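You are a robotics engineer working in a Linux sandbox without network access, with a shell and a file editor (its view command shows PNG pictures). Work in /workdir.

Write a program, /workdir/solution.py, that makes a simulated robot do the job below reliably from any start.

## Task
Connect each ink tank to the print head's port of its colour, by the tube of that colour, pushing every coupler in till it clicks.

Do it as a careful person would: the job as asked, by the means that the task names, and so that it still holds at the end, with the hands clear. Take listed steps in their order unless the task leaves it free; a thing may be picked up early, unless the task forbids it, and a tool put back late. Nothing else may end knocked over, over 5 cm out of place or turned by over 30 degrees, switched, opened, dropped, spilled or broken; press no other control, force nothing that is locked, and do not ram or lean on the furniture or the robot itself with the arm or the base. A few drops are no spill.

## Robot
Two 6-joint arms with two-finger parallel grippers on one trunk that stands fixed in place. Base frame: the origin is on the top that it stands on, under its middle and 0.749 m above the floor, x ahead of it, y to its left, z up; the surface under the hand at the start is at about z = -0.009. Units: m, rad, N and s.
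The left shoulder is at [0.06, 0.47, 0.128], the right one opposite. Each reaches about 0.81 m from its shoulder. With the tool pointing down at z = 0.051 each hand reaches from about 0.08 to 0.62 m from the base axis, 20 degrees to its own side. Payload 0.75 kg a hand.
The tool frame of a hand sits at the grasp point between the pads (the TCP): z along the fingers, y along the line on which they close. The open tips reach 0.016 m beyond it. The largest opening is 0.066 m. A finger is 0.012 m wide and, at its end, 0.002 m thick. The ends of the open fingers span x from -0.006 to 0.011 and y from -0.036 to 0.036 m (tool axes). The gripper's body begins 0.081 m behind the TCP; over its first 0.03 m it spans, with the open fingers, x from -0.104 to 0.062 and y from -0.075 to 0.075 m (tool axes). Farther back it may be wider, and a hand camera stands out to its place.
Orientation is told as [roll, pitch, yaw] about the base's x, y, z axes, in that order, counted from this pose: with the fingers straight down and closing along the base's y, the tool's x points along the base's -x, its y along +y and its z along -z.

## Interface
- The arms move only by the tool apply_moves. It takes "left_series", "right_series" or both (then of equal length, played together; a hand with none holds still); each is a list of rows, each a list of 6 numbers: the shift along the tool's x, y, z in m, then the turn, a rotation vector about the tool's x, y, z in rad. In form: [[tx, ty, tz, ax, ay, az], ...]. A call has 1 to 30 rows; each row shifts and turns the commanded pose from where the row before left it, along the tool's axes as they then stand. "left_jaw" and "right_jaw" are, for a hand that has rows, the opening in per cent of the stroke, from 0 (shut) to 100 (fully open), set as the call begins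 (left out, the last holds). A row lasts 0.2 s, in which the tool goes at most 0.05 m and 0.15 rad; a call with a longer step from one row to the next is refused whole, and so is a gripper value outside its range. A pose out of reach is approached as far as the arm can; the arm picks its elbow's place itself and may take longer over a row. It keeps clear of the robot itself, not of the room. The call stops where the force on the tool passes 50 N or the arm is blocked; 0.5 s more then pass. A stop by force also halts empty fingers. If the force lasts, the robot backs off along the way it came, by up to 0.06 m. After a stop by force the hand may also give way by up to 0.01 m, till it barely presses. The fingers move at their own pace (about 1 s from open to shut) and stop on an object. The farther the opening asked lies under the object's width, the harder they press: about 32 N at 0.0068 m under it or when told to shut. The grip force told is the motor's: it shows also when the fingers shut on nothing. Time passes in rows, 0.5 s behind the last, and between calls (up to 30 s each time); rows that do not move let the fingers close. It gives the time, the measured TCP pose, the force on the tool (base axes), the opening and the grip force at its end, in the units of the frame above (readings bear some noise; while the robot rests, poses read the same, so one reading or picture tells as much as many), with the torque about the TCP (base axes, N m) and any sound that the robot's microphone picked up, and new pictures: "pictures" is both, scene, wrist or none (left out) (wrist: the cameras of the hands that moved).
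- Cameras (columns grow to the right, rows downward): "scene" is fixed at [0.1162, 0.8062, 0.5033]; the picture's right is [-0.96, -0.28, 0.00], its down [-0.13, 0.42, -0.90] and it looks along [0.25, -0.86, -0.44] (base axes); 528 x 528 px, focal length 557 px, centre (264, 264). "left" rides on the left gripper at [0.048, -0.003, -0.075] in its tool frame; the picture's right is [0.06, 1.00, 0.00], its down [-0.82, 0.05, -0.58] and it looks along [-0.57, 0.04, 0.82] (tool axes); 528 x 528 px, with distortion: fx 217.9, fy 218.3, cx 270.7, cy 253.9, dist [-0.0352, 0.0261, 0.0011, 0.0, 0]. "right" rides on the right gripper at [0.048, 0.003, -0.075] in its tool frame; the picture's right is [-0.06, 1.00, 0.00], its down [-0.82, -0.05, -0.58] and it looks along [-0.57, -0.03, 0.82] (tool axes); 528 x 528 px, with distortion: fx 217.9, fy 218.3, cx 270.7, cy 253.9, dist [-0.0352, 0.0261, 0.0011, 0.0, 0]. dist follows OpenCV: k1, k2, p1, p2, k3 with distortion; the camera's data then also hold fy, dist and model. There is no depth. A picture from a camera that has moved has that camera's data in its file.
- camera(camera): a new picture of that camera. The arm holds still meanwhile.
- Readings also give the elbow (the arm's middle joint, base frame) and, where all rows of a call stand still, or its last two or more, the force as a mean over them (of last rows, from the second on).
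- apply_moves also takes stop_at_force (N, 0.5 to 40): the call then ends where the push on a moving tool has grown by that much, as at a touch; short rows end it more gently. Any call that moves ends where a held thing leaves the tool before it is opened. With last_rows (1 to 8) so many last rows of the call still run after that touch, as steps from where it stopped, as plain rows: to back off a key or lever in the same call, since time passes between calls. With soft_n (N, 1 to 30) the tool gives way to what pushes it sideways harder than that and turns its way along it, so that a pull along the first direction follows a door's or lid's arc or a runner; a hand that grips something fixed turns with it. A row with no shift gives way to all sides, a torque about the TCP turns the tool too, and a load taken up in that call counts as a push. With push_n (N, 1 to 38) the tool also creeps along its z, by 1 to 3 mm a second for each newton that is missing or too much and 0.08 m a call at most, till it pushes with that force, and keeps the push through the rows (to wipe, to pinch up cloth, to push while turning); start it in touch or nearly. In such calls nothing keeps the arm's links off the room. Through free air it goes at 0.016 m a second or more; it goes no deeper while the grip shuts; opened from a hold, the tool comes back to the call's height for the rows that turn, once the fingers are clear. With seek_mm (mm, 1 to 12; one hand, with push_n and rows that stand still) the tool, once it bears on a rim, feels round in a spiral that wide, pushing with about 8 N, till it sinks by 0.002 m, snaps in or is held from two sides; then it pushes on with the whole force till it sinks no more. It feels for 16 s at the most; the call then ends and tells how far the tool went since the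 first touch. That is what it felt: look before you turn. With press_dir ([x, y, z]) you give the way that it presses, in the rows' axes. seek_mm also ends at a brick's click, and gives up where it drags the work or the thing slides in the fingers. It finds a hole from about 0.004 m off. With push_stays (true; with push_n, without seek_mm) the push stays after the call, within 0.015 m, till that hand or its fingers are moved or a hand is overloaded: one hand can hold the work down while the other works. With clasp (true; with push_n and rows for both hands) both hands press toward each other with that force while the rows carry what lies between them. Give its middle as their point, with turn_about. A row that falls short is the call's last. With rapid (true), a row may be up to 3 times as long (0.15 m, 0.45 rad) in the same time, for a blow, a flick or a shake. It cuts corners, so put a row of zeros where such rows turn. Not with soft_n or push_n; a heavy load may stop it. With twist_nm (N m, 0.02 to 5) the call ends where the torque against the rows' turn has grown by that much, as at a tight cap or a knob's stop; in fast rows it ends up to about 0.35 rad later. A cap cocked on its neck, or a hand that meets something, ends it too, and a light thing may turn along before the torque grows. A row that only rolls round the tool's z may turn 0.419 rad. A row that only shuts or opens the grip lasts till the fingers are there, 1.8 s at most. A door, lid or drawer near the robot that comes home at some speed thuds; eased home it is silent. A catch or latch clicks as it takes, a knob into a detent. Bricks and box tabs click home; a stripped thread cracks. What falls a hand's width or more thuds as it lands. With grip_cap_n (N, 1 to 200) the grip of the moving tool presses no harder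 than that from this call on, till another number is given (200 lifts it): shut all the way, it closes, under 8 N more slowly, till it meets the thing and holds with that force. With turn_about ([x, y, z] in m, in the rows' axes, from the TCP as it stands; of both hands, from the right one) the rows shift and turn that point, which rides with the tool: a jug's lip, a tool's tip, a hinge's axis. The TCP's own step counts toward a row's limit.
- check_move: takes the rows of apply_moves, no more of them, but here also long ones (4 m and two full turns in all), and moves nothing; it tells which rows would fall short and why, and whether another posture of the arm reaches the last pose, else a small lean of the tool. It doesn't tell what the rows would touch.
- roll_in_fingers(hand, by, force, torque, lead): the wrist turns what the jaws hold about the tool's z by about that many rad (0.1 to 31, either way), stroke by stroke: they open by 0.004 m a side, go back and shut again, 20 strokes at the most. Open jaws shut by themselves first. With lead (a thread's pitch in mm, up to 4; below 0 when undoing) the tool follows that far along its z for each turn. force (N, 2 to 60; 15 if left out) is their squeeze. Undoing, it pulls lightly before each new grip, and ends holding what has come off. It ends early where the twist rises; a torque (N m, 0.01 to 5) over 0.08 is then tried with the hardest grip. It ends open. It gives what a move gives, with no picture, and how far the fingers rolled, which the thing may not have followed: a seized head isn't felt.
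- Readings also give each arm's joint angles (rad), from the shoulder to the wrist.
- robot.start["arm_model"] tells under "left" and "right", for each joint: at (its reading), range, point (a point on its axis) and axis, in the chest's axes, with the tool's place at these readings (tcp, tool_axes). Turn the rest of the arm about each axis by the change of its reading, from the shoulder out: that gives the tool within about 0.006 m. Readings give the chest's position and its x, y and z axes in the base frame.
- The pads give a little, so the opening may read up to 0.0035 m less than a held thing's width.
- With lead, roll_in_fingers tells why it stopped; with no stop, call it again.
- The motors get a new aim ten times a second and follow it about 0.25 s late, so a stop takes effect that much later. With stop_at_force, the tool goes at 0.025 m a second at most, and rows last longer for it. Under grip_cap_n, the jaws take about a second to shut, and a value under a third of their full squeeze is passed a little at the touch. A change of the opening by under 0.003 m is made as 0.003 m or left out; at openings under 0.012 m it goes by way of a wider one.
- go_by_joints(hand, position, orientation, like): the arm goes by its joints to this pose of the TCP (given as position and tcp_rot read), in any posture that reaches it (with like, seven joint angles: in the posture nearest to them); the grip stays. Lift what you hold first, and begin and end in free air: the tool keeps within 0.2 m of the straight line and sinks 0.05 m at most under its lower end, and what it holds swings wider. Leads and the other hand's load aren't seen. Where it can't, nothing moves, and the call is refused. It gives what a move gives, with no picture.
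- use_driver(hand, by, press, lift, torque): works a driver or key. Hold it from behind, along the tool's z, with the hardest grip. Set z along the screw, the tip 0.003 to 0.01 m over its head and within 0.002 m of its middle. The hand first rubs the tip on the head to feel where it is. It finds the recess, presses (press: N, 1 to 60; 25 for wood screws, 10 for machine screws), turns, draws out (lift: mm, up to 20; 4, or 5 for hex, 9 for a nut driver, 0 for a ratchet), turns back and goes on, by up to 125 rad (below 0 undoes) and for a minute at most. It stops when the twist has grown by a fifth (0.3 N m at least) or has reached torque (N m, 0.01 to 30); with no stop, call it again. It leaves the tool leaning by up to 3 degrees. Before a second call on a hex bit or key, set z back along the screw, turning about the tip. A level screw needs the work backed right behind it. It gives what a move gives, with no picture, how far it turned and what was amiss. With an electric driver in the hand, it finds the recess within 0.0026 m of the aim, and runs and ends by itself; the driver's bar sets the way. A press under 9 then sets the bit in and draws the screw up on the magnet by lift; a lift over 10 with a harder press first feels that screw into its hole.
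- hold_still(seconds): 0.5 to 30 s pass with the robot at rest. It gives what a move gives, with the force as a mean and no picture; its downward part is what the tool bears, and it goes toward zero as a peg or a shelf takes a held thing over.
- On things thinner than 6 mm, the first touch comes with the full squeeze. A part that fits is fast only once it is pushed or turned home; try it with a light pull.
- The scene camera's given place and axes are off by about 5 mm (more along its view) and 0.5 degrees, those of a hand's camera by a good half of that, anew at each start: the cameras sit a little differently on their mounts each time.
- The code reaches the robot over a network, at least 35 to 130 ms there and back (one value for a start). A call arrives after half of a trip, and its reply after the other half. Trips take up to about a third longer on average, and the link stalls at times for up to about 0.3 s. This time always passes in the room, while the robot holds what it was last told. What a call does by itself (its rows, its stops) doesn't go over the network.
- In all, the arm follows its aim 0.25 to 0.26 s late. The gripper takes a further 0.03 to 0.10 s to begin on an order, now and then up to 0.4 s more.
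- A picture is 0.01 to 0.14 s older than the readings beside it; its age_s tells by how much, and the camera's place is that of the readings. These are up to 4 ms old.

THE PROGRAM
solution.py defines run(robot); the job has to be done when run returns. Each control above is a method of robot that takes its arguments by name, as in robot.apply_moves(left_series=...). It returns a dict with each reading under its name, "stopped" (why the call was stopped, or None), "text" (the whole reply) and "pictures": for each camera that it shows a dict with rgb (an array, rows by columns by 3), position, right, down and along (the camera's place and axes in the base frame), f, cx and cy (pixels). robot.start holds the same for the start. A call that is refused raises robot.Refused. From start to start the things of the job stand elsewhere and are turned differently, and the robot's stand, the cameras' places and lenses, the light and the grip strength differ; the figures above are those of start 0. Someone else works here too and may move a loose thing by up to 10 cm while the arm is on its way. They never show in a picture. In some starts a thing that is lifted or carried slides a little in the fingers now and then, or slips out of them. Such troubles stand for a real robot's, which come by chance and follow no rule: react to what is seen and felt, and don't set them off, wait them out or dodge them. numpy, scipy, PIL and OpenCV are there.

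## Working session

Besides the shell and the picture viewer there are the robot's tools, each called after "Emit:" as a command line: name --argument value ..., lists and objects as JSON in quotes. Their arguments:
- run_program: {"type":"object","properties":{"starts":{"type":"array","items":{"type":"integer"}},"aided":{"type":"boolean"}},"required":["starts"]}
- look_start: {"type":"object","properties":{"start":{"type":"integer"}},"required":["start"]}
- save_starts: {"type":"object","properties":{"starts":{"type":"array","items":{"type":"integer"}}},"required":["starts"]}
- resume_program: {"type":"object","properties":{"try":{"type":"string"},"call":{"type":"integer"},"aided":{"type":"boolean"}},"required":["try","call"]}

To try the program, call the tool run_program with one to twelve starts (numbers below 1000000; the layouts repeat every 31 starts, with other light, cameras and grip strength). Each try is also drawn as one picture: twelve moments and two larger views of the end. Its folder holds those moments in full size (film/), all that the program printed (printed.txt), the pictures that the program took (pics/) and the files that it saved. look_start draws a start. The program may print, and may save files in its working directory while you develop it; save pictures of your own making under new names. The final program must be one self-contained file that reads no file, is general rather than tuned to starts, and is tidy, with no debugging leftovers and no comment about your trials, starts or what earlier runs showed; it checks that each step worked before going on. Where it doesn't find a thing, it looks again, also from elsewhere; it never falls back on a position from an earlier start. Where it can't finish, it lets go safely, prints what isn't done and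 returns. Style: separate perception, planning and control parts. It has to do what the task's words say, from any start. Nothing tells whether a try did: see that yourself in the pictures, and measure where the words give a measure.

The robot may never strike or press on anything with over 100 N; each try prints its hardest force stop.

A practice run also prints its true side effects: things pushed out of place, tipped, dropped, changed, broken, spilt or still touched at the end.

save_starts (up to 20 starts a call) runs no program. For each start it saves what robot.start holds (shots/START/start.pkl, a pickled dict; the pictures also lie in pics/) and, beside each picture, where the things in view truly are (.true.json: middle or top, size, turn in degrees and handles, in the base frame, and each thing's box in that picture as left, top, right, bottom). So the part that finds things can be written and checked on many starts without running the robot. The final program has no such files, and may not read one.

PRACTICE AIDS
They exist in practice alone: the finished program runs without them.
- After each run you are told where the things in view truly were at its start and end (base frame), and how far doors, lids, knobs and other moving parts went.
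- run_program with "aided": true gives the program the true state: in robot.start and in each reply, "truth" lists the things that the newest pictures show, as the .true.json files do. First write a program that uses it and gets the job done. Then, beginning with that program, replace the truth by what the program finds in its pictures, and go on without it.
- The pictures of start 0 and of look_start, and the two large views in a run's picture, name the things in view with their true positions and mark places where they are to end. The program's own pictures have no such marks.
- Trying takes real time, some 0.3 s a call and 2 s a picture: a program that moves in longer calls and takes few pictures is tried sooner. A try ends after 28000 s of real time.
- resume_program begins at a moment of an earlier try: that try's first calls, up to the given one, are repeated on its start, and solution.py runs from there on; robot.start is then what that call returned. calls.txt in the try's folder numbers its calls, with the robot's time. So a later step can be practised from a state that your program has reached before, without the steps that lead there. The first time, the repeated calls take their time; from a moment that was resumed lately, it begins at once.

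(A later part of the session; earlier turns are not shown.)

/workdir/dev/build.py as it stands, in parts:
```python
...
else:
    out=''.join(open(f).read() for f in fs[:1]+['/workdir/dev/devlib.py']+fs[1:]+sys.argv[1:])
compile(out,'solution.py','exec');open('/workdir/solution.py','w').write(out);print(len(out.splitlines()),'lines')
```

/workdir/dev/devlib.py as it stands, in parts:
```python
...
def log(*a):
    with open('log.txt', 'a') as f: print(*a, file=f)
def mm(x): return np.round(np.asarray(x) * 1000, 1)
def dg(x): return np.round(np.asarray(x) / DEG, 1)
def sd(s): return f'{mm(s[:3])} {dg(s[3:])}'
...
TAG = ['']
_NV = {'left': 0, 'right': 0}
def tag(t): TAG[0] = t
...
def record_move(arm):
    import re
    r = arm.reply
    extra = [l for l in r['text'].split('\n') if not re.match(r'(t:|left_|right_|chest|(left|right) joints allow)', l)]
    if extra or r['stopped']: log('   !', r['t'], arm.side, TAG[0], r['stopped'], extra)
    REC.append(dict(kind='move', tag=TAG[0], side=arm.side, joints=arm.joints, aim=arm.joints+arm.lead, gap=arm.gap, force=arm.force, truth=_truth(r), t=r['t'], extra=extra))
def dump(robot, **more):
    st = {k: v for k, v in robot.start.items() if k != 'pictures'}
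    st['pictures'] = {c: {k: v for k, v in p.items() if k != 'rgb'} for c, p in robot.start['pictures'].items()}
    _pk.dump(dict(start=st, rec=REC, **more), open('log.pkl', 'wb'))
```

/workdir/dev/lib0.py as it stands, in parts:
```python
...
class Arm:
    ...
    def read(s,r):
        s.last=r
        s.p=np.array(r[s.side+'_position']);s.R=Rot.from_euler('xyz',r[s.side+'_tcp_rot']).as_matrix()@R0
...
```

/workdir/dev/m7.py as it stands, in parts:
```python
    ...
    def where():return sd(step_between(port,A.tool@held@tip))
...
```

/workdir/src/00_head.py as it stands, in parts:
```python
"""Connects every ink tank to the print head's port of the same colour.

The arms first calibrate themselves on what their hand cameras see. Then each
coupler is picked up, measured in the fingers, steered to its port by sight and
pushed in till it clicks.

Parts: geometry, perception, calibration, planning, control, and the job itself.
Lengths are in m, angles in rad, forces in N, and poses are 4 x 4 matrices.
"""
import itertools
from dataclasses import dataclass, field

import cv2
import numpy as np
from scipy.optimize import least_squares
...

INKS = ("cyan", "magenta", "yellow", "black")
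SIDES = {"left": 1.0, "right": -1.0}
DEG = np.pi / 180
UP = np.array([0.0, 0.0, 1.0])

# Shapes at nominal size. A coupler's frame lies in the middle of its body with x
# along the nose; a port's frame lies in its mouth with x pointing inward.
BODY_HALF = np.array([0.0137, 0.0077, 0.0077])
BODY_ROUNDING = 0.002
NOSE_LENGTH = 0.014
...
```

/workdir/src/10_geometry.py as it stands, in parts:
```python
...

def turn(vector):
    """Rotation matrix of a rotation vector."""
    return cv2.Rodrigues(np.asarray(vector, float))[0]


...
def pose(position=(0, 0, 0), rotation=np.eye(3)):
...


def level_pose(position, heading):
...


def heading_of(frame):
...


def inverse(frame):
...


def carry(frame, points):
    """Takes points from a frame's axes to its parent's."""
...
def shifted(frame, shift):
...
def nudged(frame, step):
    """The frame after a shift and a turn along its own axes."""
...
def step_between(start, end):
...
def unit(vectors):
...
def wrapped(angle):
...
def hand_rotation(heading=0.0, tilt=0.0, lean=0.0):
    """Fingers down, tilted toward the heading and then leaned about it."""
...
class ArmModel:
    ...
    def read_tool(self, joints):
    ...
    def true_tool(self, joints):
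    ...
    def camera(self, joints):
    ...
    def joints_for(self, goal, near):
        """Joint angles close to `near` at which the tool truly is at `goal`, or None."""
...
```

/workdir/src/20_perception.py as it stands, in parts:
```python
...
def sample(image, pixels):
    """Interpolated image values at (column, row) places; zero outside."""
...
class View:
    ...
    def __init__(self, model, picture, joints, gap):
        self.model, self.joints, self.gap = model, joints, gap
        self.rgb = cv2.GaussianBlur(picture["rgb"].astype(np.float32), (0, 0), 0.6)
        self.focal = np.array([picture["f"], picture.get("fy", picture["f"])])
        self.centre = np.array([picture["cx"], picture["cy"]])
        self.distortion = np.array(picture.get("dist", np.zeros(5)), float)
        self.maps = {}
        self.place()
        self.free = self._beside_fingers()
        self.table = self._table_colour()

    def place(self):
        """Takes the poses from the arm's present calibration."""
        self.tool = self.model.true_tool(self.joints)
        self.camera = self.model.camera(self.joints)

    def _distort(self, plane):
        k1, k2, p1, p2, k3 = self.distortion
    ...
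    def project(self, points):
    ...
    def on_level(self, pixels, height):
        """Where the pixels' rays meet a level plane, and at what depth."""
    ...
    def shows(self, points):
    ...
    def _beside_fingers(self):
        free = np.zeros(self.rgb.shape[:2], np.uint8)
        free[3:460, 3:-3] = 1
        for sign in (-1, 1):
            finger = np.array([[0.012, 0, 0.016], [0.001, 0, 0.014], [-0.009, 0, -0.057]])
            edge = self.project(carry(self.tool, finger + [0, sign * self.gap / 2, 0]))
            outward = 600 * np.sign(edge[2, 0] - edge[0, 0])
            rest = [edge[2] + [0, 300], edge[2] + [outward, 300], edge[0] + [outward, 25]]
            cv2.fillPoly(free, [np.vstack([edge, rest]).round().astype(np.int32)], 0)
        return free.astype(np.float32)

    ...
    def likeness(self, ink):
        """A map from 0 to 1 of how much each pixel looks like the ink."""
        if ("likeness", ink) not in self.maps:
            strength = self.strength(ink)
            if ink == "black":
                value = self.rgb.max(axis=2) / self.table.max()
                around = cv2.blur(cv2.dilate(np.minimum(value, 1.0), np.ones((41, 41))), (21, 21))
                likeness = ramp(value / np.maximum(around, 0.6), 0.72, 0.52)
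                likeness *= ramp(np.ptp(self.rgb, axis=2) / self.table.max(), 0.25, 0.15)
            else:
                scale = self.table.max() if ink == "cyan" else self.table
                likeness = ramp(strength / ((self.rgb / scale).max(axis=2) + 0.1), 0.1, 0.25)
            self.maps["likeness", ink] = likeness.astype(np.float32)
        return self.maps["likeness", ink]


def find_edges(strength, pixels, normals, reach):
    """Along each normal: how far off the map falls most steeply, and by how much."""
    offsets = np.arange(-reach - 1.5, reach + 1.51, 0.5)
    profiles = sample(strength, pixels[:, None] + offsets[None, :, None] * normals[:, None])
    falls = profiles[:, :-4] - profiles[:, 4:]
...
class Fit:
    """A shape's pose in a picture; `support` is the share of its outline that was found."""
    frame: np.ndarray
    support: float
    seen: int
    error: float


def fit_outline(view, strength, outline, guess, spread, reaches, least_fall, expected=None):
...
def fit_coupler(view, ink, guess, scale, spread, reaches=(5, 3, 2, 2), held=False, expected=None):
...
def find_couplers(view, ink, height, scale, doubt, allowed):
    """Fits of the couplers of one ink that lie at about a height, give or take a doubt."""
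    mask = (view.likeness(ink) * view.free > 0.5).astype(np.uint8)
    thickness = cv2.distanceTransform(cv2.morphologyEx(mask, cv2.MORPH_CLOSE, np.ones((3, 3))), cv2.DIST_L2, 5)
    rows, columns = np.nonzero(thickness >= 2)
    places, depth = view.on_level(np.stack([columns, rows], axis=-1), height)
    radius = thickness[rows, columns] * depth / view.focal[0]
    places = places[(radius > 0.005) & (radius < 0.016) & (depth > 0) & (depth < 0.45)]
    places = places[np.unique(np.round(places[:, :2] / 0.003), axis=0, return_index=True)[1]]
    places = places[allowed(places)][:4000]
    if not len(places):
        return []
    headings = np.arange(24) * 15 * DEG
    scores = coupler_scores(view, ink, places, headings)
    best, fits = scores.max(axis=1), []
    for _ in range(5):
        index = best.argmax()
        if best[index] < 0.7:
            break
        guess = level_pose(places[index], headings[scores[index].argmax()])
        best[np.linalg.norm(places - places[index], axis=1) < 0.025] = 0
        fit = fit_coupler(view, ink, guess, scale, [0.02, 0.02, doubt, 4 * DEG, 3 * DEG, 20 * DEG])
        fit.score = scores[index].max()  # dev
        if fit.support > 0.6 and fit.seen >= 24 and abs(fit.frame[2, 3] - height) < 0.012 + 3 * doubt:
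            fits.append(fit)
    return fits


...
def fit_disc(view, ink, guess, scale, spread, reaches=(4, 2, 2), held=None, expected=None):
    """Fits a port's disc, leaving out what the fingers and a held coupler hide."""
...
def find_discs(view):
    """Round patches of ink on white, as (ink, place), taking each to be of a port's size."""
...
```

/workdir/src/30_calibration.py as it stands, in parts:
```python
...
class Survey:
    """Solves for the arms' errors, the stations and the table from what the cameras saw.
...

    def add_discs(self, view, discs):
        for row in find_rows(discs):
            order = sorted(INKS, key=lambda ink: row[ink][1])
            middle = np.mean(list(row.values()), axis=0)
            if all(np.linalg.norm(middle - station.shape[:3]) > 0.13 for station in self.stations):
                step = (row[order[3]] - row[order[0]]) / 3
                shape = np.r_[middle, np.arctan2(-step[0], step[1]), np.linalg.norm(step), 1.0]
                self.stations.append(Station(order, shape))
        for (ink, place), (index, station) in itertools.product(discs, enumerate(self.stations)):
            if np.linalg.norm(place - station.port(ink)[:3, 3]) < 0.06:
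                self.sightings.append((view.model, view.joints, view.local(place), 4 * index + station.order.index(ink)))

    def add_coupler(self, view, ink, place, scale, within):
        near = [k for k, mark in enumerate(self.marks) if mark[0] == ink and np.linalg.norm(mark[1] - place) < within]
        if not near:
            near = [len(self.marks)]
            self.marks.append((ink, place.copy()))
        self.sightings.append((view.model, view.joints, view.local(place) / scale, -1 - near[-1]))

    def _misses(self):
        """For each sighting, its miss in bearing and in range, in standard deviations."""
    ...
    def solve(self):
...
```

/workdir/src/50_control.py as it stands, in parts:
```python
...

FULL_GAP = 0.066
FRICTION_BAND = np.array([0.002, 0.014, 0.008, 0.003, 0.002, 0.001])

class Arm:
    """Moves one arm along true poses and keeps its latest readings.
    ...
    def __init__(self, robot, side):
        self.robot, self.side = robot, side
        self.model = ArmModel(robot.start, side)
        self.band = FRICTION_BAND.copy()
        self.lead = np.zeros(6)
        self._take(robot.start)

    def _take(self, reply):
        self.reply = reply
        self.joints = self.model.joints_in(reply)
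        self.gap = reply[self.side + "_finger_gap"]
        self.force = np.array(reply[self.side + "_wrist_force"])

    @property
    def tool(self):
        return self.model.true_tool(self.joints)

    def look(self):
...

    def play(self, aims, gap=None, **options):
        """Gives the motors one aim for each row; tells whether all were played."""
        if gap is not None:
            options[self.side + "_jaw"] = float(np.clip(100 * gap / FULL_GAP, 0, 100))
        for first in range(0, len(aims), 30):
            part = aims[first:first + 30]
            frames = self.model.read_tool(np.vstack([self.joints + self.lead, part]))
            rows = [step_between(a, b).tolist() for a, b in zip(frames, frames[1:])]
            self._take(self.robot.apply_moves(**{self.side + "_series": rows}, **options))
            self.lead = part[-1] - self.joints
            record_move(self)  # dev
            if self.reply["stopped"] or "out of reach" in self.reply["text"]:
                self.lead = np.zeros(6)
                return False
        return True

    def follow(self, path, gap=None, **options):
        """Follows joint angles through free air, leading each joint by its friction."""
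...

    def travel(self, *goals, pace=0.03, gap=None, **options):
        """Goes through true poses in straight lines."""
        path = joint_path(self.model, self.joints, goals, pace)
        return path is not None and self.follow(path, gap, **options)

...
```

View /workdir/view/m.png

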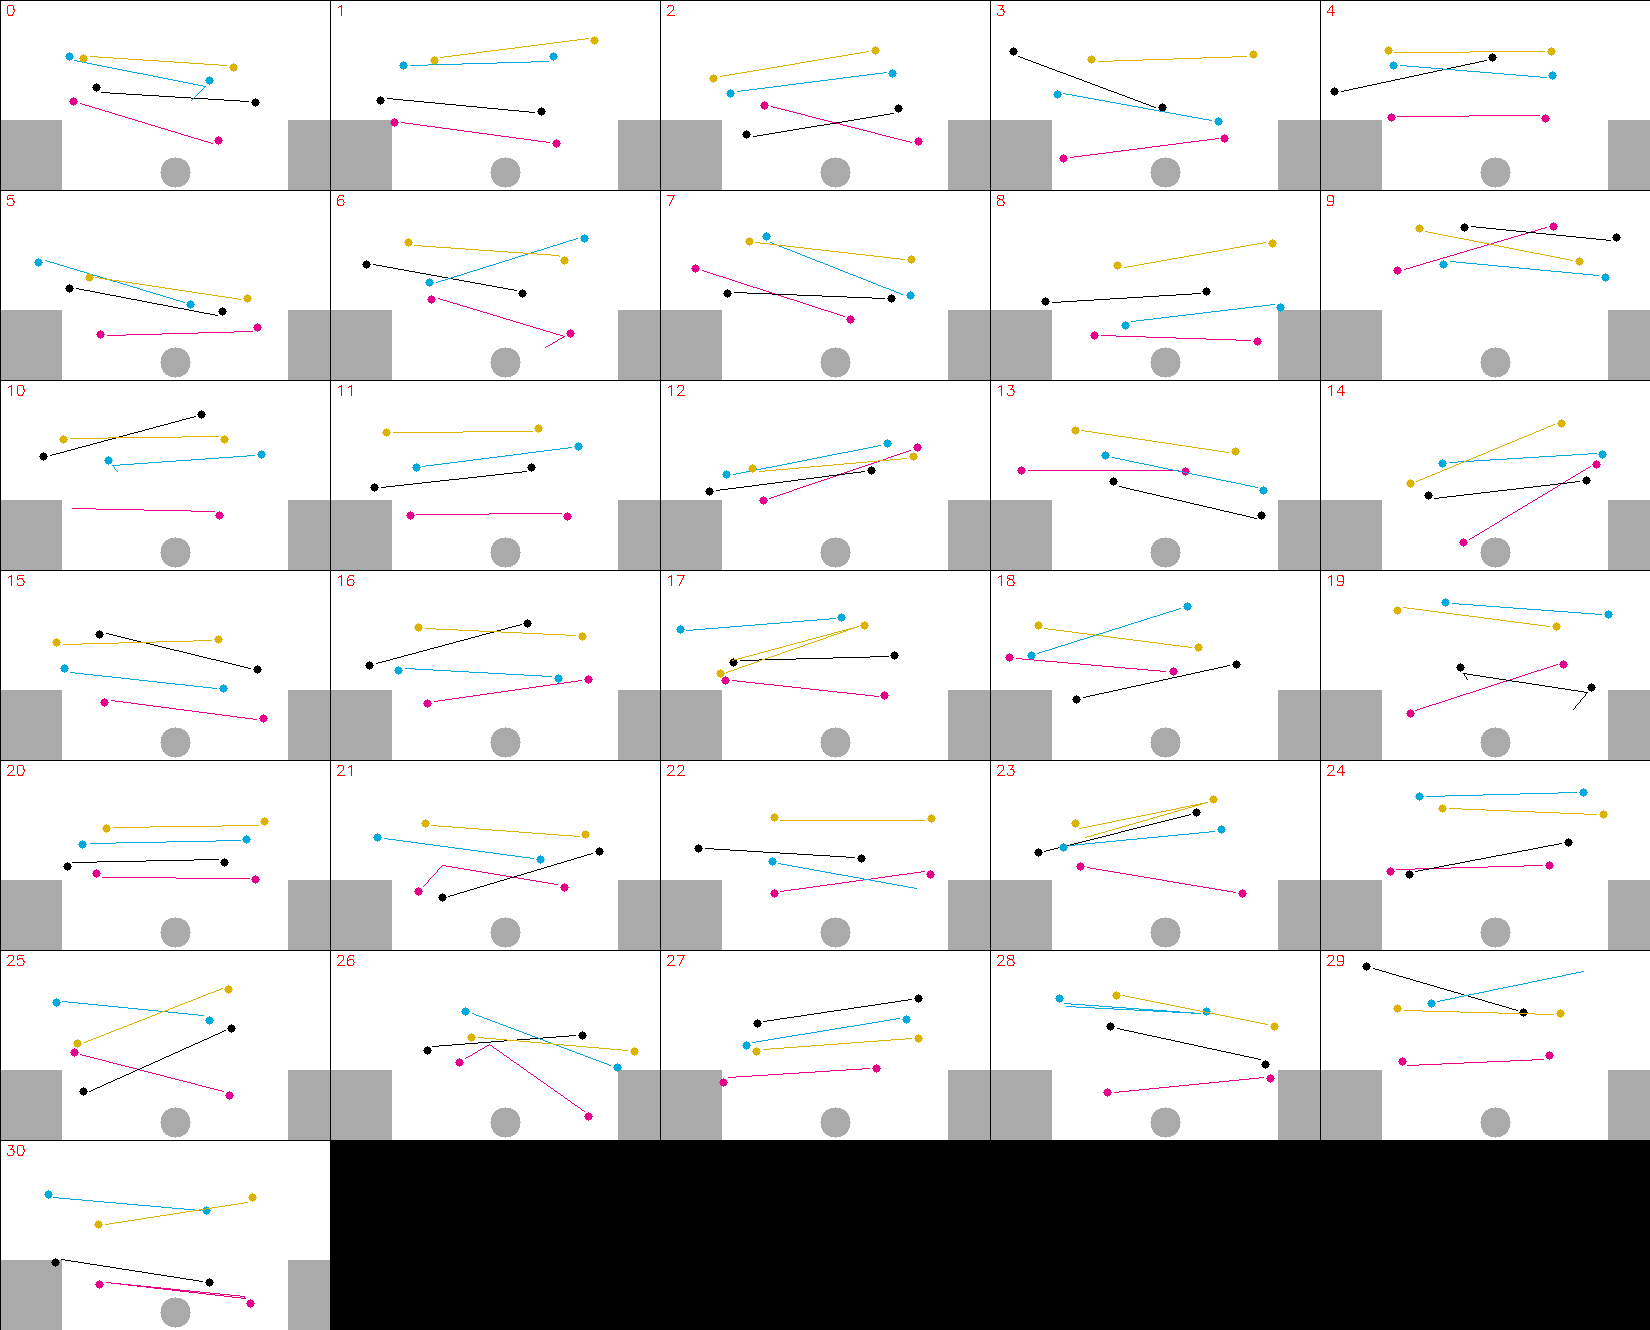

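```bash
cd /workdir && cat > src/40_planning.py <<'EOF'


# ------------------------------------------------------------------ planning

PAD = np.array([0.004, 0.0, 0.009])
GRIP_GAP = 0.024
HOVER = 0.04
CARRY_HEIGHT = 0.09
STANDOFF = 0.022


def box_edges(low, high, spacing=0.012):
    corners = [np.array(corner) for corner in itertools.product(*zip(low, high))]
    return np.vstack([np.linspace(a, b, 2 + int(np.linalg.norm(a - b) / spacing))
                      for a, b in itertools.combinations(corners, 2) if np.count_nonzero(a != b) == 1])


HAND_BODY = np.vstack([
    box_edges([-0.021, -0.076, -0.100], [0.021, 0.076, -0.075]),   # rail
    box_edges([0.020, -0.011, -0.093], [0.062, 0.011, -0.075]),    # camera
    box_edges([-0.112, -0.027, -0.138], [-0.065, 0.027, -0.098]),  # bracket
    box_edges([-0.040, -0.040, -0.220], [0.040, 0.040, -0.130])])  # wrist


def hand_points(gap, held=None):
    """Points on the hand's edges, and on a held coupler, in the tool's axes."""
    points = [HAND_BODY]
    for sign, (tip, root) in itertools.product((-1, 1), ((-0.002, -0.029), (0.009, 0.029))):
        knee = np.array([root, sign * (gap / 2 + 0.027), -0.045])
        points += [np.linspace([tip, sign * (gap / 2 + 0.002), 0.016], knee, 12), knee - np.outer([0.01, 0.02], UP)]
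    if held is not None:
        points.append(carry(held, box_edges(-BODY_HALF, BODY_HALF)))
        points.append(carry(held, [[BODY_HALF[0] + NOSE_LENGTH, 0, 0]]))
    return np.vstack(points)


class Room:
    """What stands on the table, as boxes: the robot's own feet, the stations, plugged couplers."""

    def __init__(self, survey=None, plugged=()):
        boxes = [(np.eye(4), [-0.05, -0.048, -0.02], [0.048, 0.048, 0.055]),
                 (np.eye(4), [-0.03, -0.03, 0.0], [0.03, 0.03, 1.0])]
        for sign in SIDES.values():
            foot = pose([0.06, 0.47 * sign, 0])
            boxes += [(foot, [-0.062, -0.062, -0.02], [0.062, 0.062, 0.085]),
                      (foot, [-0.05, -0.05, 0.0], [0.05, 0.05, 0.17])]
        for station in survey.stations if survey else ():
            half, scale = 2 * station.shape[4], survey.scale
            boxes += [(station.frame, [0, -half - 0.007, -0.06], [0.11, half + 0.007, 0.031 * scale]),
                      (station.frame, [0.02, -half, 0], [0.09, half, 0.125 * scale])]
        boxes += [(port, [-0.04, -0.009, -0.009], [0, 0.009, 0.009]) for port in plugged]
        self.boxes = [(inverse(frame), np.array(low), np.array(high)) for frame, low, high in boxes]

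    def clearances(self, points):
        """Each point's distance from the nearest box; below zero inside."""
        distances = []
        for into, low, high in self.boxes:
            local = carry(into, points)
            beyond = np.maximum(low - local, local - high)
            distances.append(np.linalg.norm(np.maximum(beyond, 0), axis=-1) + np.minimum(beyond.max(axis=-1), 0))
        return np.min(distances, axis=0)

    def in_sight(self, eye, points):
        """Whether no box stands between the eye and each point."""
        free = np.ones(len(points), bool)
        for into, low, high in self.boxes:
            start = carry(into, eye)
            crossings = (np.array([low, high])[:, None] - start) / (carry(into, points) - start + 1e-12)
            enters, leaves = crossings.min(axis=0).max(axis=1), crossings.max(axis=0).min(axis=1)
            free &= np.maximum(enters, 0) > np.minimum(leaves, 1)
        return free


@dataclass(frozen=True)
class Grip:
    """A way to take a lying coupler: `along` its body, and from behind or `backward`."""
    tilt: float
    lean: float
    backward: bool
    along: float

    @property
    def can_plug(self):
        """Whether the fingers stay off the panel with the coupler pushed home."""
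        return not self.backward and 7 * DEG < self.tilt < 33 * DEG and self.along < 0

    def tool(self, coupler, rise=0.0):
        """The tool's pose with the fingertips just off the table, or `rise` farther back."""
        heading = heading_of(coupler) + np.pi * self.backward
        rotation = hand_rotation(heading, self.tilt, self.lean)
        tool = pose(carry(coupler, [self.along, 0, 0]) - rotation @ PAD, rotation)
        away = -hand_rotation(heading, 0.0, self.lean)[:, 2]
        too_low = coupler[2, 3] - 0.0065 - carry(tool, hand_points(GRIP_GAP))[:, 2].min()
        return shifted(tool, away * (too_low / away[2] + rise))

    def held(self, tool, coupler):
        """The coupler in the tool's axes once the jaws have squared it up."""
        place = carry(inverse(tool), coupler[:3, 3]) * [1, 0, 1]
        return pose(place, hand_rotation(np.pi * self.backward, self.tilt).T)


def all_grips():
    """Every grip, the handiest first."""
    grips = [Grip(tilt * DEG, lean * DEG, backward, -0.002 - 0.0004 * (20 - tilt) * (0 < tilt < 20 and not backward))
             for tilt, lean, backward in itertools.product(
                 (20, 26, 32, 40, 14, 8, 0, -12, -24), (0, -10, 10, -18, 18, -26, 26, -33, 33), (False, True))]
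    return sorted(grips, key=lambda grip: (abs(grip.tilt - 20 * DEG) if grip.can_plug else 0.7 + abs(grip.tilt) / 2)
                  + 1.3 * abs(grip.lean))


def outward_heading(side, frame):
    """A coupler's heading, unwrapped around the way in which its end of the tube runs."""
    along_tube = SIDES[side] * np.pi / 2
    return along_tube + wrapped(heading_of(frame) - along_tube)


def joint_line(start, goal):
    count = int(np.ceil(np.abs((goal - start) * [2.0, 1.8, 1.4, 1, 1, 1]).max() / 0.09))
    return list(np.linspace(start, goal, max(count, 1) + 1)[1:])


def tool_line(model, joints, goal, pace=0.02):
    """Joint angles, row by row, along a straight line to a true pose; None if out of reach."""
    path, start = [], model.true_tool(joints)
    step = step_between(start, goal)
    count = int(np.ceil(max(np.linalg.norm(step[:3]) / pace, np.linalg.norm(step[3:]) / 0.08, 1)))
    for share in np.arange(1, count + 1) / count:
        joints = model.joints_for(nudged(start, share * step), joints)
        if joints is None:
            return None
        path.append(joints)
    return path


class Planner:
    """Finds postures, grips and routes for one arm."""

    def __init__(self, model, room, table):
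        self.model, self.room, self.table = model, room, table
        self.shoulder = model.points[1]

    def posture(self, tool, reach=0.592):
        """Joint angles for a true pose, well inside the arm's limits, or None."""
        wrist = carry(tool, [0, 0, -0.2]) - self.shoulder
        if np.linalg.norm(wrist) > reach or np.linalg.norm(wrist[:2]) < 0.11:
            return None
        waist = -np.arctan2(wrist[1], wrist[0])
        roll = wrapped(waist + np.arctan2(-tool[0, 1], tool[1, 1]))
        joints = self.model.joints_for(tool, np.array([waist, 0.1, 1.5, 0.0, 1.3, roll]))
        if joints is None:
            return None
        joints = wrapped(joints)
        low, high = self.model.limits.T
        inside = np.all((joints > low + 0.1) & (joints < high - 0.1))
        return joints if inside and joints[2] > 0.42 and joints[4] > 0.3 else None

    def clearance(self, tool, gap=GRIP_GAP, held=None):
        return self.room.clearances(carry(tool, hand_points(gap, held))).min()

    def route(self, start, goal, gap, held=None):
        """Joint angles that lead up, across and down to a true pose, or None."""
        end, here = self.posture(goal), self.model.true_tool(start)
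        if end is None:
            return None
        points = hand_points(gap, held)
        needed = min(0.012, self.clearance(here, gap, held) - 0.001, self.clearance(goal, gap, held) - 0.001)
        best, best_clearance = None, needed - 0.008
        for height, *backs in itertools.product((CARRY_HEIGHT, 0.14, 0.22), (0.0, 0.05, 0.1), (0.0, 0.06)):
            vias = [self.posture(shifted(frame, [-back, 0, max(self.table + height - frame[2, 3], 0)]), 0.6)
                    for frame, back in zip((here, goal), backs)]
            vias = [own if via is None else via for via, own in zip(vias, (start, end))]
            across = joint_line(*vias)
            heights = self.model.true_tool(np.array(across))[:, 2, 3]
            if heights.min() < min(self.table + 0.07, heights[0] - 0.01, heights[-1] - 0.01):
                continue
            path = joint_line(start, vias[0]) + across + joint_line(vias[1], end)
            tools = self.model.true_tool(np.array(path))
            swept = points @ tools[:, :3, :3].transpose(0, 2, 1) + tools[:, None, :3, 3]
            clearance = self.room.clearances(swept).min()
            if clearance > needed:
                return path
            if clearance > best_clearance:
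                best, best_clearance = path, clearance
        return best

    def vantage(self, target, choices):
        """The first of (heading, tilt, distance) from which the hand can look at a place."""
        for heading, tilt, distance in choices:
            rotation = hand_rotation(heading, tilt)
            tool = pose(target - rotation @ [0.1 * distance + 0.005, 0, distance], rotation)
            open_view = self.room.in_sight(carry(tool, self.model.mount[:3, 3]), target[None])[0]
            roomy = np.linalg.norm((carry(tool, [0, 0, -0.2]) - self.shoulder)[:2]) > 0.16
            if open_view and roomy and self.clearance(tool, FULL_GAP) > 0.03 and self.posture(tool) is not None:
                return tool
        return None

    def table_vantage(self, place, attempt=0):
        outward = np.arctan2(*(place - self.shoulder)[1::-1])
        turns = np.roll([0, 50, -50, 100, -100, 150, -150], -attempt) * DEG
        return self.vantage(place, [(outward + angle, tilt * DEG, distance) for distance, angle, tilt in
                                    itertools.product((0.15, 0.22), turns, (5, 20, -12, 35))])

    def panel_vantage(self, frame, angle, distance):
        return self.vantage(carry(frame, [-0.045, 0, 0.01]),
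                            [(heading_of(frame) + angle * share, tilt * DEG, distance * farther) for share, farther, tilt
                             in itertools.product((1, 0.5, 0, -0.5), (1, 1.4), (48, 38, 28))])

    def port_roll(self, port, held, scale):
        """The port's frame, rolled about its axis as little as the arm needs, or None."""
        for reach, angle in itertools.product((0.57, 0.59), (0, 8, -8, 16, -16, 24, -24, 32, -32)):
            rolled = port @ pose(rotation=turn([angle * DEG, 0, 0]))
            near, home = (tool_at_port(rolled, held, scale, depth) for depth in (-STANDOFF, NOSE_LENGTH * scale))
            if self.clearance(home, 0.016) > -0.001 and all(self.posture(t, reach) is not None for t in (near, home)):
                return rolled
        return None

    def turns_freely(self, tool, coupler, goal_tool, goal):
        """Whether the wrist can take a coupler to its goal without looping the tube."""
        start, end = self.posture(tool, 0.6), self.posture(goal_tool)
        if start is None or end is None:
            return False
        turned = outward_heading(self.model.side, goal) - outward_heading(self.model.side, coupler)
        return abs((end - start) @ [-1, 0, 0, 0, 0, 1] - turned) < np.pi

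    def can_plug(self, tool, held, port, scale):
        rolled = self.port_roll(port, held, scale)
        return rolled is not None and self.turns_freely(tool, tool @ held, tool_at_port(rolled, held, scale, 0.0), port)

    def can_take(self, grip, coupler, margin):
        tools = [grip.tool(coupler, rise) for rise in (0.0, HOVER / 2, HOVER)]
        if min(self.clearance(tool) for tool in tools) < margin:
            return False
        low, high = self.posture(tools[0]), self.posture(tools[2])
        return low is not None and high is not None and np.abs(high - low).max() < 1

    def handy_spots(self, coupler, clutter, anchor):
        """Poses on the open table where a coupler is easy to take, the nearest and barest first."""
        sign = SIDES[self.model.side]
        steps = np.arange(-8, 9) * 0.025
        places = coupler[:3, 3] + [[x, y, 0] for x in steps for y in steps]
        places[:, 2] = self.table + BODY_HALF[2]
        radius = np.linalg.norm((places - self.shoulder)[:, :2], axis=1)
        good = (radius > 0.2) & (radius < 0.47) & (places[:, 0] > 0.1) & (self.room.clearances(places) > 0.1)
        if anchor is not None:
            good &= np.linalg.norm(places - anchor, axis=1) < max(np.linalg.norm(coupler[:3, 3] - anchor), 0.42)
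        spots = []
        for place, heading in itertools.product(places[good & (places[:, 0] < 0.42)], sign * np.radians([40, 60, 80])):
            if abs(heading - np.arctan2(*(place - self.shoulder)[1::-1])) < 135 * DEG:
                spots.append(level_pose(place, heading))
        if not spots:
            return []
        patch = [[x, y, -0.004] for x in np.arange(-0.03, 0.031, 0.005) for y in np.arange(-0.02, 0.021, 0.005)]
        covered = clutter(np.array([carry(spot, patch) for spot in spots]))
        costs = [np.linalg.norm(spot[:3, 3] - coupler[:3, 3]) + 0.05 * abs(heading_of(spot) - sign * np.pi / 2)
                 for spot in spots] + 0.1 * covered.max(axis=1) + 0.5 * covered.mean(axis=1)
        return [spots[index] for index in np.argsort(costs)[:40]]

    def spot_for(self, tool, held, spots):
        """The tool's pose for laying a held coupler on the first spot that suits, or None."""
        for spot in spots:
            goal = spot @ inverse(held)
            lowest = carry(goal, hand_points(GRIP_GAP))[:, 2].min()
            goal = shifted(goal, UP * max(self.table + 0.001 - lowest, 0))
            if self.clearance(goal) > 0.01 and self.turns_freely(tool, tool @ held, goal, spot):
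                return goal
        return None

    def grips(self, coupler, port, scale, spots):
        """Grips that take a coupler to its port, or else to a handier spot; the best first."""
        offered = set()
        for margin, grip in itertools.product((0.005, 0.0), all_grips()):
            if grip not in offered and self.can_take(grip, coupler, margin):
                tool = grip.tool(coupler)
                held = grip.held(tool, coupler)
                direct = grip.can_plug and self.can_plug(tool, held, port, scale)
                if direct or (not grip.can_plug and self.spot_for(tool, held, spots) is not None):
                    offered.add(grip)
                    yield grip


def nose_of(held, scale):
    return held @ pose([scale * (BODY_HALF[0] + NOSE_LENGTH), 0, 0])


def tool_at_port(port, held, scale, depth):
    """The tool's pose that puts a held coupler's nose so deep into a port."""
    return port @ pose([depth, 0, 0]) @ inverse(nose_of(held, scale))
EOF
python - <<'EOF'
p='/workdir/src/00_head.py';s=open(p).read()
s=s.replace("from dataclasses import dataclass, field","from collections import Counter\nfrom dataclasses import dataclass").replace('UP = np.array([0.0, 0.0, 1.0])\n','UP = np.array([0.0, 0.0, 1.0])\nFULL_GAP = 0.066\n')
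open(p,'w').write(s)
p='/workdir/src/20_perception.py';s=open(p).read()
s=s.replace('''        self.place()
        self.free = self._beside_fingers()
''','''        self.place()
''').replace('''        self.camera = self.model.camera(self.joints)
''','''        self.camera = self.model.camera(self.joints)
        self.free = self._beside_fingers()
''').replace("[[0.012, 0, 0.016], [0.001, 0, 0.014], [-0.009, 0, -0.057]]","[[0.0105, 0, 0.016], [-0.0005, 0, 0.015], [-0.009, 0, -0.057]]").replace("sign * self.gap / 2, 0]))","sign * (self.gap / 2 - 0.001), 0]))")
s=s.replace('''        return self.maps["likeness", ink]
''','''        return self.maps["likeness", ink]

    def clutter(self, points, own_ink):
        """How much each point seems covered by another ink; a little where it is unseen."""
        others = np.max([self.likeness(ink) for ink in INKS if ink != own_ink], axis=0)
        return np.where(self.shows(points), sample(others, self.project(points)), 0.15)
''')
s=s.replace('''        fit.score = scores[index].max()  # dev
        if fit.support > 0.6 and fit.seen >= 24 and abs(fit.frame[2, 3] - height) < 0.012 + 3 * doubt:
            fits.append(fit)
    return fits
''','''        fit.merit = fit.support * scores[index].max() * min(fit.seen / 45, 1.0)
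        if fit.support > 0.6 and fit.merit > 0.5 and -0.008 - 3 * doubt < fit.frame[2, 3] - height < 0.014 + 3 * doubt:
            fits.append(fit)
    return fits


def resting_pose(view, fit, height):
    """A fitted coupler laid level: on the table, unless it clearly lies on something."""
    place = fit.frame[:3, 3]
    doubt = 0.15 * np.linalg.norm(view.local(place)) ** 2
    level = max(height, place[2] - doubt)
    return level_pose(view.on_level(view.project(place), level)[0], heading_of(fit.frame))


def measure_held(view, ink, held, scale):
    """A held coupler's pose in the tool's axes, or None if it is not where it should be."""
    spread = [0.0015, 0.001, 0.003, 1 * DEG, 6 * DEG, 1 * DEG]
    expected = view.tool @ held
    fits = [fit_coupler(view, ink, nudged(expected, np.array([ahead, 0, drop, 0, pitch, 0])), scale, spread,
                        (6, 4, 2, 2), True, expected)
            for ahead, drop, pitch in ((0, 0, 0), (0, -0.004, 0), (-0.004, 0, 0), (0, 0, 0.2), (0, 0, -0.2))]
    best = max(fits, key=lambda fit: fit.support - 0.2 * fit.error)
    log("    held", sd(step_between(expected, best.frame)), "%.2f %.2f" % (best.support, best.error))  # dev
    return inverse(view.tool) @ best.frame if best.support > (0.4 if ink == "black" else 0.55) else None


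def is_seated(view, ink, port, scale):
    """Whether a coupler of the ink sits in the port with its body against the panel."""
    home = port @ pose([-scale * BODY_HALF[0], 0, 0])
    spread = [0.003, 0.003, 0.001, 10 * DEG, 3 * DEG, 3 * DEG]
    fits = [fit_coupler(view, ink, home @ pose(rotation=turn([roll * DEG, 0, 0])), scale, spread) for roll in (0, -25, 25)]
    best = max(fits, key=lambda fit: fit.support)
    log("    seat", ink, sd(step_between(home, best.frame)), "%.2f %.2f" % (best.support, best.error), best.seen)  # dev
    return True
''').replace('''    seen: int
    error: float
''','''    seen: int
    error: float
    merit: float = 0.0
''')
open(p,'w').write(s)
p='/workdir/src/50_control.py';s=open(p).read()
s=s.replace("FULL_GAP = 0.066\n","")
s=s[:s.index("    def travel(")]
s=s.replace('''        self.lead = np.zeros(6)
        self._take(robot.start)
''','''        self.lead = np.zeros(6)
        self.sounds = []
        self._take(robot.start)
''').replace('''"_wrist_force"])
''','''"_wrist_force"])
        self.sounds += [line for line in reply["text"].splitlines() if line.startswith("heard")]

    def heard(self, sound):
        return any(sound in line for line in self.sounds)
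''')
s=s.replace('''        for first in range(0, len(aims), 30):
            part = aims[first:first + 30]
            frames = self.model.read_tool(np.vstack([self.joints + self.lead, part]))
            rows = [step_between(a, b).tolist() for a, b in zip(frames, frames[1:])]
            self._take(self.robot.apply_moves(**{self.side + "_series": rows}, **options))
''','''        aims = self._within_row_limits(aims)
        for first in range(0, len(aims), 30):
            part = aims[first:first + 30]
            self._take(self.robot.apply_moves(**{self.side + "_series": self._rows(part).tolist()}, **options))
''').replace('''    def play(self''','''    def _rows(self, aims):
        frames = self.model.read_tool(np.vstack([self.joints + self.lead, aims]))
        return np.array([step_between(a, b) for a, b in zip(frames, frames[1:])])

    def _within_row_limits(self, aims):
        rows = self._rows(aims)
        counts = 1 + np.maximum(np.linalg.norm(rows[:, :3], axis=1) // 0.048, np.linalg.norm(rows[:, 3:], axis=1) // 0.145)
        return np.vstack([np.linspace(before, aim, int(count) + 1)[1:]
                          for before, aim, count in zip([self.joints + self.lead, *aims], aims, counts)])

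    def allows(self, path):
        """Asks the robot whether it could follow a path without meeting itself."""
        picks = np.linspace(0, len(path) - 1, min(len(path), 30)).round().astype(int)
        reply = self.robot.check_move(**{self.side + "_series": self._rows(np.array(path)[picks]).tolist()})
        if "short" in reply["text"] or not _NV.get("chk"): _NV["chk"] = 1; log("    check:", reply["text"][:300])  # dev
        return "short by" not in reply["text"]

    def play(self''')
s+='''    def travel(self, goal, pace=0.02, gap=None):
        """Goes to a true pose in a straight line."""
        path = tool_line(self.model, self.joints, goal, pace)
        return path is not None and self.follow(path, gap)

    def settle(self, goal, pace, tolerance):
        """Goes to a true pose and corrects what is left over."""
        for _ in range(3):
            self.travel(goal, pace)
            if np.linalg.norm(self.tool[:3, 3] - goal[:3, 3]) < tolerance:
                return True
        return False

    def set_gap(self, gap):
        self.play([self.joints + self.lead], gap)
        self.lead = np.clip(self.lead, -self.band, self.band)

    def rise(self, height):
        """Draws the fingers up in their own plane."""
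        sideways = self.tool[:3, 1]
        self.travel(shifted(self.tool, height * unit(UP - sideways * sideways[2])), 0.012)

    def take(self, grip, coupler, width):
        """Picks up a lying coupler from above it; gives its pose in the tool's axes, or None."""
        goal = grip.tool(coupler)
        self.settle(grip.tool(coupler, 0.02), 0.01, 0.0015)
        self.travel(goal, 0.006)
        log("    down", sd(step_between(goal, self.tool)), self.force)  # dev
        if self.tool[2, 3] - goal[2, 3] > 0.0015:
            self.travel(goal, 0.003)
            log("    down2", sd(step_between(goal, self.tool)), self.force)  # dev
        if self.tool[2, 3] - goal[2, 3] < 0.009:
            self.set_gap(0.0)
            held = grip.held(self.tool, coupler)
            log("    gap", self.gap, "%.4f" % width, self.reply[self.side + "_gripper_force"])  # dev
            if abs(self.gap - width) < 0.003:
                self.rise(HOVER)
                return held
            self.set_gap(GRIP_GAP + 0.004)
        self.rise(HOVER)
        return None

    def lay_down(self, goal):
        self.travel(goal, 0.008)
        self.set_gap(GRIP_GAP + 0.004)
        self.rise(HOVER)

    def push_in(self, port, held, scale, force):
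        """Feels a held coupler into the port and pushes; tells whether it clicked."""
        self.settle(tool_at_port(port, held, scale, -0.003), 0.005, 0.0012)
        log("    mouth", sd(step_between(port, self.tool @ nose_of(held, scale))))  # dev
        t0 = self.reply["t"]  # dev
        known = len(self.sounds)
        self.play([self.joints + self.lead] * 2, seek_mm=4, push_n=force, press_dir=held[:3, 0].tolist())
        log("    pushed", force, sd(step_between(port, self.tool @ nose_of(held, scale))), "%.1f" % (self.reply["t"] - t0), self.sounds[known:])  # dev
        return any("snap" in line or "click" in line for line in self.sounds[known:])
'''
open(p,'w').write(s)
EOF
cat > src/60_job.py <<'EOF'


# ----------------------------------------------------------------------- job

# Poses as x, y, z, heading and tilt (degrees) for the left hand; mirrored for the right.
PARKING = (0.3, 0.47, 0.24, 0, 0)
PANEL_SEARCH = ((0.26, 0.21, 0.22, -7, 48), (0.27, 0.1, 0.24, -10, 45), (0.28, 0.32, 0.24, 5, 42),
                (0.22, 0.18, 0.26, 0, 35))
TABLE_SEARCH = ((0.27, 0.14, 0.19, -80, 10), (0.27, 0.3, 0.19, -90, 5), (0.2, 0.25, 0.19, 0, -10),
                (0.24, 0.2, 0.19, 80, 0), (0.28, 0.36, 0.2, 110, 5), (0.31, 0.46, 0.21, 80, 15),
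                (0.31, 0.32, 0.22, 0, 18))


def mirrored(side, x, y, z, heading, tilt):
    return pose([x, SIDES[side] * y, z], hand_rotation(SIDES[side] * heading * DEG, tilt * DEG))


class Job:
    """Keeps track of the eight tube ends, each named by its side and ink."""

    def __init__(self, robot):
        self.arms = {side: Arm(robot, side) for side in SIDES}
        self.survey = Survey([arm.model for arm in self.arms.values()])
        self.loose = {}
        self.plugged = set()
        self.setbacks = Counter()

    # What is known

    def open_ends(self):
        return [end for end in itertools.product(SIDES, INKS) if end not in self.plugged]

    def station(self, side):
        return max(self.survey.stations, key=lambda station: SIDES[side] * station.shape[1])

    def port(self, end):
        return self.station(end[0]).port(end[1])

    def planner(self, side):
        room = Room(self.survey, [self.port(end) for end in self.plugged])
        return Planner(self.arms[side].model, room, self.survey.table)

    def couplers_in(self, view, ink, doubt):
        room = self.planner("left").room
        return find_couplers(view, ink, self.survey.rest_height, self.survey.scale, doubt,
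                             lambda places: (places[:, 0] > -0.04) & room.in_sight(view.camera[:3, 3], places))

    def note_couplers(self, views):
        """Updates where the loose ends lie; gives those that were seen."""
        middle = np.mean([self.station(side).shape[1] for side in SIDES])
        best = {}
        for view, ink in itertools.product(views, INKS):
            sides = [side for side in SIDES if (side, ink) not in self.plugged]
            for fit in self.couplers_in(view, ink, 0.002) if sides else ():
                end = max(sides, key=lambda side: SIDES[side] * (fit.frame[1, 3] - middle)), ink
                known = end in self.loose and np.linalg.norm(self.loose[end][:3, 3] - fit.frame[:3, 3]) < 0.03
                merit = fit.merit - np.linalg.norm(view.local(fit.frame[:3, 3]))
                if (known or fit.merit > 0.8 or end not in self.loose) and merit > best.get(end, (-1,))[0]:
                    best[end] = merit, resting_pose(view, fit, self.survey.rest_height)
        self.loose.update({end: frame for end, (_, frame) in best.items()})
        log("    saw", " ".join("%s%s(%d,%d,%d,%d|%.2f)" % (e[0][0], e[1][0], *mm(f[:3, 3] - UP * self.survey.rest_height), dg(heading_of(f)), m) for e, (m, f) in sorted(best.items())))  # dev
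        return set(best)

    # Moving about

    def go(self, side, goal, gap=None, held=None):
        arm = self.arms[side]
        for _ in range(2):
            path = None if goal is None else self.planner(side).route(arm.joints, goal, max(arm.gap, gap or 0), held)
            if path is None:
                log("    no route", side, None if goal is None else mm(goal[:3, 3]))  # dev
                return False
            if arm.follow(path, gap):
                return True
            if held is not None:
                break
        return False

    def look_from(self, side, goal):
        return self.arms[side].look() if self.go(side, goal, FULL_GAP) else None

    def park(self, side):
        goal = mirrored(side, *PARKING)
        if np.linalg.norm(self.arms[side].tool[:3, 3] - goal[:3, 3]) > 0.03:
            self.go(side, goal)

    def make_way_for(self, side):
        self.park(other_side(side))

    # Looking

    def look_over_table(self, side, offset=(0, 0, 0)):
        self.make_way_for(side)
        views = [self.look_from(side, shifted(mirrored(side, *entry), offset)) for entry in TABLE_SEARCH]
        return [view for view in views if view]

    def find_station(self, side):
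        """Looks till a row of ports on this side is known, and then at it from all round."""
        views = []

        def look(goal):
            view = self.look_from(side, goal)
            if view:
                views.append(view)
                self.survey.add_discs(view, find_discs(view))
                self.survey.solve()

        self.make_way_for(side)
        for entry in PANEL_SEARCH:
            look(mirrored(side, *entry))
            if len(self.survey.stations) >= 2:
                break
        for angle, distance in ((0, 0.16), (-35, 0.13), (15, 0.1)) if self.survey.stations else ():
            look(self.planner(side).panel_vantage(self.station(side).frame, SIDES[side] * angle * DEG, distance))
        return views

    def survey_table(self):
        views = []
        for side in SIDES:
            tag("panel")  # dev
            views += self.find_station(side)
            tag("table")  # dev
            views += self.look_over_table(side)
        if len(self.survey.stations) < 2:
            return False
        for doubt in (0.01, 0.003):
            self.survey.forget_sightings()
            for view in views:
                view.place()
                self.survey.add_discs(view, find_discs(view))
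                for ink in INKS:
                    for fit in self.couplers_in(view, ink, doubt):
                        if fit.support > 0.85 and fit.merit > 0.85:
                            self.survey.add_coupler(view, ink, fit.frame[:3, 3])
            self.survey.solve()
        for view in views:
            view.place()
        log_survey(self.survey)  # dev
        self.note_couplers(views)
        return True

    def find_again(self, end):
        """Looks where an end last lay, and farther round if it is gone; gives the view."""
        side = end[0]
        for attempt in range(3):
            if end not in self.loose or attempt == 2:
                self.loose.pop(end, None)
                shift = 0.03 * (self.setbacks[end] % 3 - 1)
                if end not in self.note_couplers(self.look_over_table(side, (shift, shift, 0))):
                    return None
            goal = self.planner(side).table_vantage(self.loose[end][:3, 3], attempt + self.setbacks[end])
            view = self.look_from(side, goal)
            if view and end in self.note_couplers([view]):
                return view
        return None

    def inspect(self, side):
        """Takes back every end on this side that is not seen seated in its port."""
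        self.make_way_for(side)
        tag("inspect")  # dev
        view = self.look_from(side, self.planner(side).panel_vantage(self.station(side).frame, 0.0, 0.12))
        for end in [end for end in self.plugged if end[0] == side] if view else ():
            if not is_seated(view, end[1], self.port(end), self.survey.scale):
                self.plugged.remove(end)

    # Working

    def urgency(self, end):
        """Tubes go from the panels backward, so that none is laid over a loose end."""
        def from_panel(which):
            return -carry(inverse(self.port(which)), self.loose[which][:3, 3])[0] if which in self.loose else 0.3

        mate = other_side(end[0]), end[1]
        tube = -0.05 if mate in self.plugged else (from_panel(end) + from_panel(mate)) / 2
        return 0.3 * (from_panel(end) < 0.09) - tube - 0.1 * from_panel(end) - 0.12 * max(self.setbacks[end] - 1, 0)

    def spots_for(self, end, coupler, view):
        mate = other_side(end[0]), end[1]
        anchor = self.port(mate)[:3, 3] if mate in self.plugged else None
        return self.planner(end[0]).handy_spots(coupler, lambda points: view.clutter(points, end[1]), anchor)

    def hover_over(self, end, spots):
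        """Brings the hand over an end, ready to take it; gives the grip, or None."""
        side = end[0]
        arm, planner = self.arms[side], self.planner(side)
        for _ in range(3):
            coupler = self.loose[end]
            for grip in itertools.islice(planner.grips(coupler, self.port(end), self.survey.scale, spots), 25):
                path = planner.route(arm.joints, grip.tool(coupler), GRIP_GAP)
                if path is not None and arm.allows(path):
                    break
            else:
                log("    no grip")  # dev
                return None
            log("    grip", dg(grip.tilt), dg(grip.lean), grip.backward, "clear", mm(planner.clearance(grip.tool(coupler))))  # dev
            if abs(arm.gap - GRIP_GAP) > 0.002:
                arm.set_gap(GRIP_GAP)
            if not self.go(side, grip.tool(coupler, HOVER)) or end not in self.note_couplers([arm.look()]):
                return None
            moved = step_between(coupler, self.loose[end])
            if np.linalg.norm(moved[:3]) < 0.02 and abs(moved[5]) < 0.4 and planner.can_take(grip, self.loose[end], -0.001):
                return grip
        return None

    def check_hold(self, end, held):
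        """The held coupler's pose by a new picture, or None if it has slipped away; and the view."""
        arm = self.arms[end[0]]
        view = arm.look()
        return (measure_held(view, end[1], held, self.survey.scale) if arm.gap > 0.011 else None), view

    def set_down(self, side, held, spots):
        """Lays a held coupler on a handy spot, or else where the hand is."""
        arm = self.arms[side]
        tag("down")  # dev
        if arm.gap < 0.003:
            arm.set_gap(GRIP_GAP)
            return
        goal = self.planner(side).spot_for(arm.tool, held, spots)
        log("    set down", None if goal is None else (mm((goal @ held)[:3, 3]), dg(heading_of(goal @ held))))  # dev
        if goal is None or not self.go(side, shifted(goal, UP * 0.02), held=held):
            lowest = carry(arm.tool, hand_points(GRIP_GAP, held))[:, 2].min()
            goal = shifted(arm.tool, UP * (self.survey.table + 0.004 - lowest))
        arm.lay_down(goal)

    def plug(self, end, held):
        """Carries a held coupler to its port and pushes it home; tells whether it clicked."""
        side, ink = end
        arm, scale = self.arms[side], self.survey.scale
        port = self.planner(side).port_roll(self.port(end), held, scale)
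        log("    roll", dg(step_between(self.port(end), port)[3]))  # dev
        if not self.go(side, tool_at_port(port, held, scale, -STANDOFF), held=held):
            return False
        for force in (25, 34, 38):
            measured, view = self.check_hold(end, held)
            if measured is None:
                return False
            disc = fit_disc(view, ink, port, self.station(side).shape[5], [2e-4, 0.003, 0.003, 1e-4, 1e-4, 1e-4],
                            (6, 3, 2), measured)
            log("    disc", sd(step_between(port, disc.frame)), disc.seen, "%.2f %.2f" % (disc.support, disc.error))  # dev
            mouth = disc.frame if disc.support > 0.7 and disc.seen >= 12 else port
            if arm.push_in(mouth, measured, scale, force):
                arm.set_gap(GRIP_GAP + 0.002)
                arm.travel(shifted(arm.tool, mouth[:3, :3] @ [-0.006, 0, 0.03]), 0.006)
                tag("seated"); is_seated(arm.look(), ink, mouth, scale)  # dev
                return True
            arm.look()  # dev
            arm.settle(tool_at_port(mouth, measured, scale, -STANDOFF), 0.004, 0.005)
        return False

    def work_on(self, end):
        """Takes an end to its port, or to where it can be taken better."""
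        side = end[0]
        arm, scale = self.arms[side], self.survey.scale
        self.make_way_for(side)
        tag("find")  # dev
        view = self.find_again(end)
        if view is None:
            return
        spots = self.spots_for(end, self.loose[end], view)
        tag("hover")  # dev
        grip = self.hover_over(end, spots)
        tag("take")  # dev
        taken = arm.take(grip, self.loose[end], 2 * scale * BODY_HALF[1]) if grip else None
        if taken is None:
            return
        held, _ = self.check_hold(end, taken)
        tag("plug")  # dev
        ready = held is not None and grip.can_plug and self.planner(side).can_plug(arm.tool, held, self.port(end), scale)
        if ready and self.plug(end, taken):
            self.plugged.add(end)
            del self.loose[end]
        else:
            held = taken if held is None else held
            self.set_down(side, held, spots)
            self.loose[end] = level_pose([*arm.tool[:2, 3], self.survey.rest_height], heading_of(arm.tool @ held))

    def connect(self):
        if not self.survey_table():
            return
        for _ in range(40):
            ends = [end for end in self.open_ends() if self.setbacks[end] < 6]
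            if not ends:
                return
            end = max(ends, key=self.urgency)
            log("==", end, "t %.0f" % max(a.reply["t"] for a in self.arms.values()), "views", _NV["left"], _NV["right"])  # dev
            self.work_on(end)
            self.setbacks[end] += end not in self.plugged
            if not self.open_ends() or any(arm.heard("pop") for arm in self.arms.values()):
                for side in (end[0], other_side(end[0])):
                    self.inspect(side)
                    self.arms[side].sounds.clear()

    def finish(self):
        """Lets go, takes the hands away and tells what is left undone."""
        for side in SIDES:
            self.park(side)
        for side, ink in self.open_ends():
            print(f"Not done: the {ink} tube is not connected to the {'tank' if side == 'left' else 'print head'}.")


def run(robot):
    job = Job(robot)
    try:
        job.connect()
    finally:
        dump(robot, stations=[(s.order, s.shape) for s in job.survey.stations], general=job.survey.general, plugged=job.plugged)  # dev
        job.finish()
EOF
python - <<'EOF'
p='/workdir/src/10_geometry.py';s=open(p).read()
s=s.replace('''def turn(vector):''','''def other_side(side):
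    return "right" if side == "left" else "left"


def turn(vector):''');open(p,'w').write(s)
p='/workdir/src/30_calibration.py';s=open(p).read()
s=s.replace("place, scale, within):","place):").replace("< within]","< 0.06]").replace("view.local(place) / scale","view.local(place) / self.scale")
s=s.replace('''    def add_discs(''','''    def forget_sightings(self):
        self.marks, self.sightings = [], []

    def add_discs(''');open(p,'w').write(s)
p='/workdir/dev/devlib.py';s=open(p).read()
s=s.replace("if extra or r['stopped']: log('   !', r['t'], arm.side, TAG[0], r['stopped'], extra)","show = [l for l in extra if not re.search('heard: snap|sank and bears|went since', l)]\n    if show: log('   !', r['t'], arm.side, TAG[0], show)")
s+='''def log_survey(S):
    m = S._misses()
    log('survey', len(S.stations), len(S.marks), len(m), 'med %.2f' % np.median(np.linalg.norm(m, axis=1)), 'out', (np.linalg.norm(m, axis=1) > 5).sum(), 'table', mm(S.table), 'scale %.3f' % S.scale)
    for st in S.stations: log('   st', mm(st.shape[:3] - [0, 0, S.table]), dg(st.shape[3]), mm(st.shape[4]), st.shape[5].round(3))
'''
open(p,'w').write(s)
EOF
python dev/build.py
```

```text
1442 lines
```

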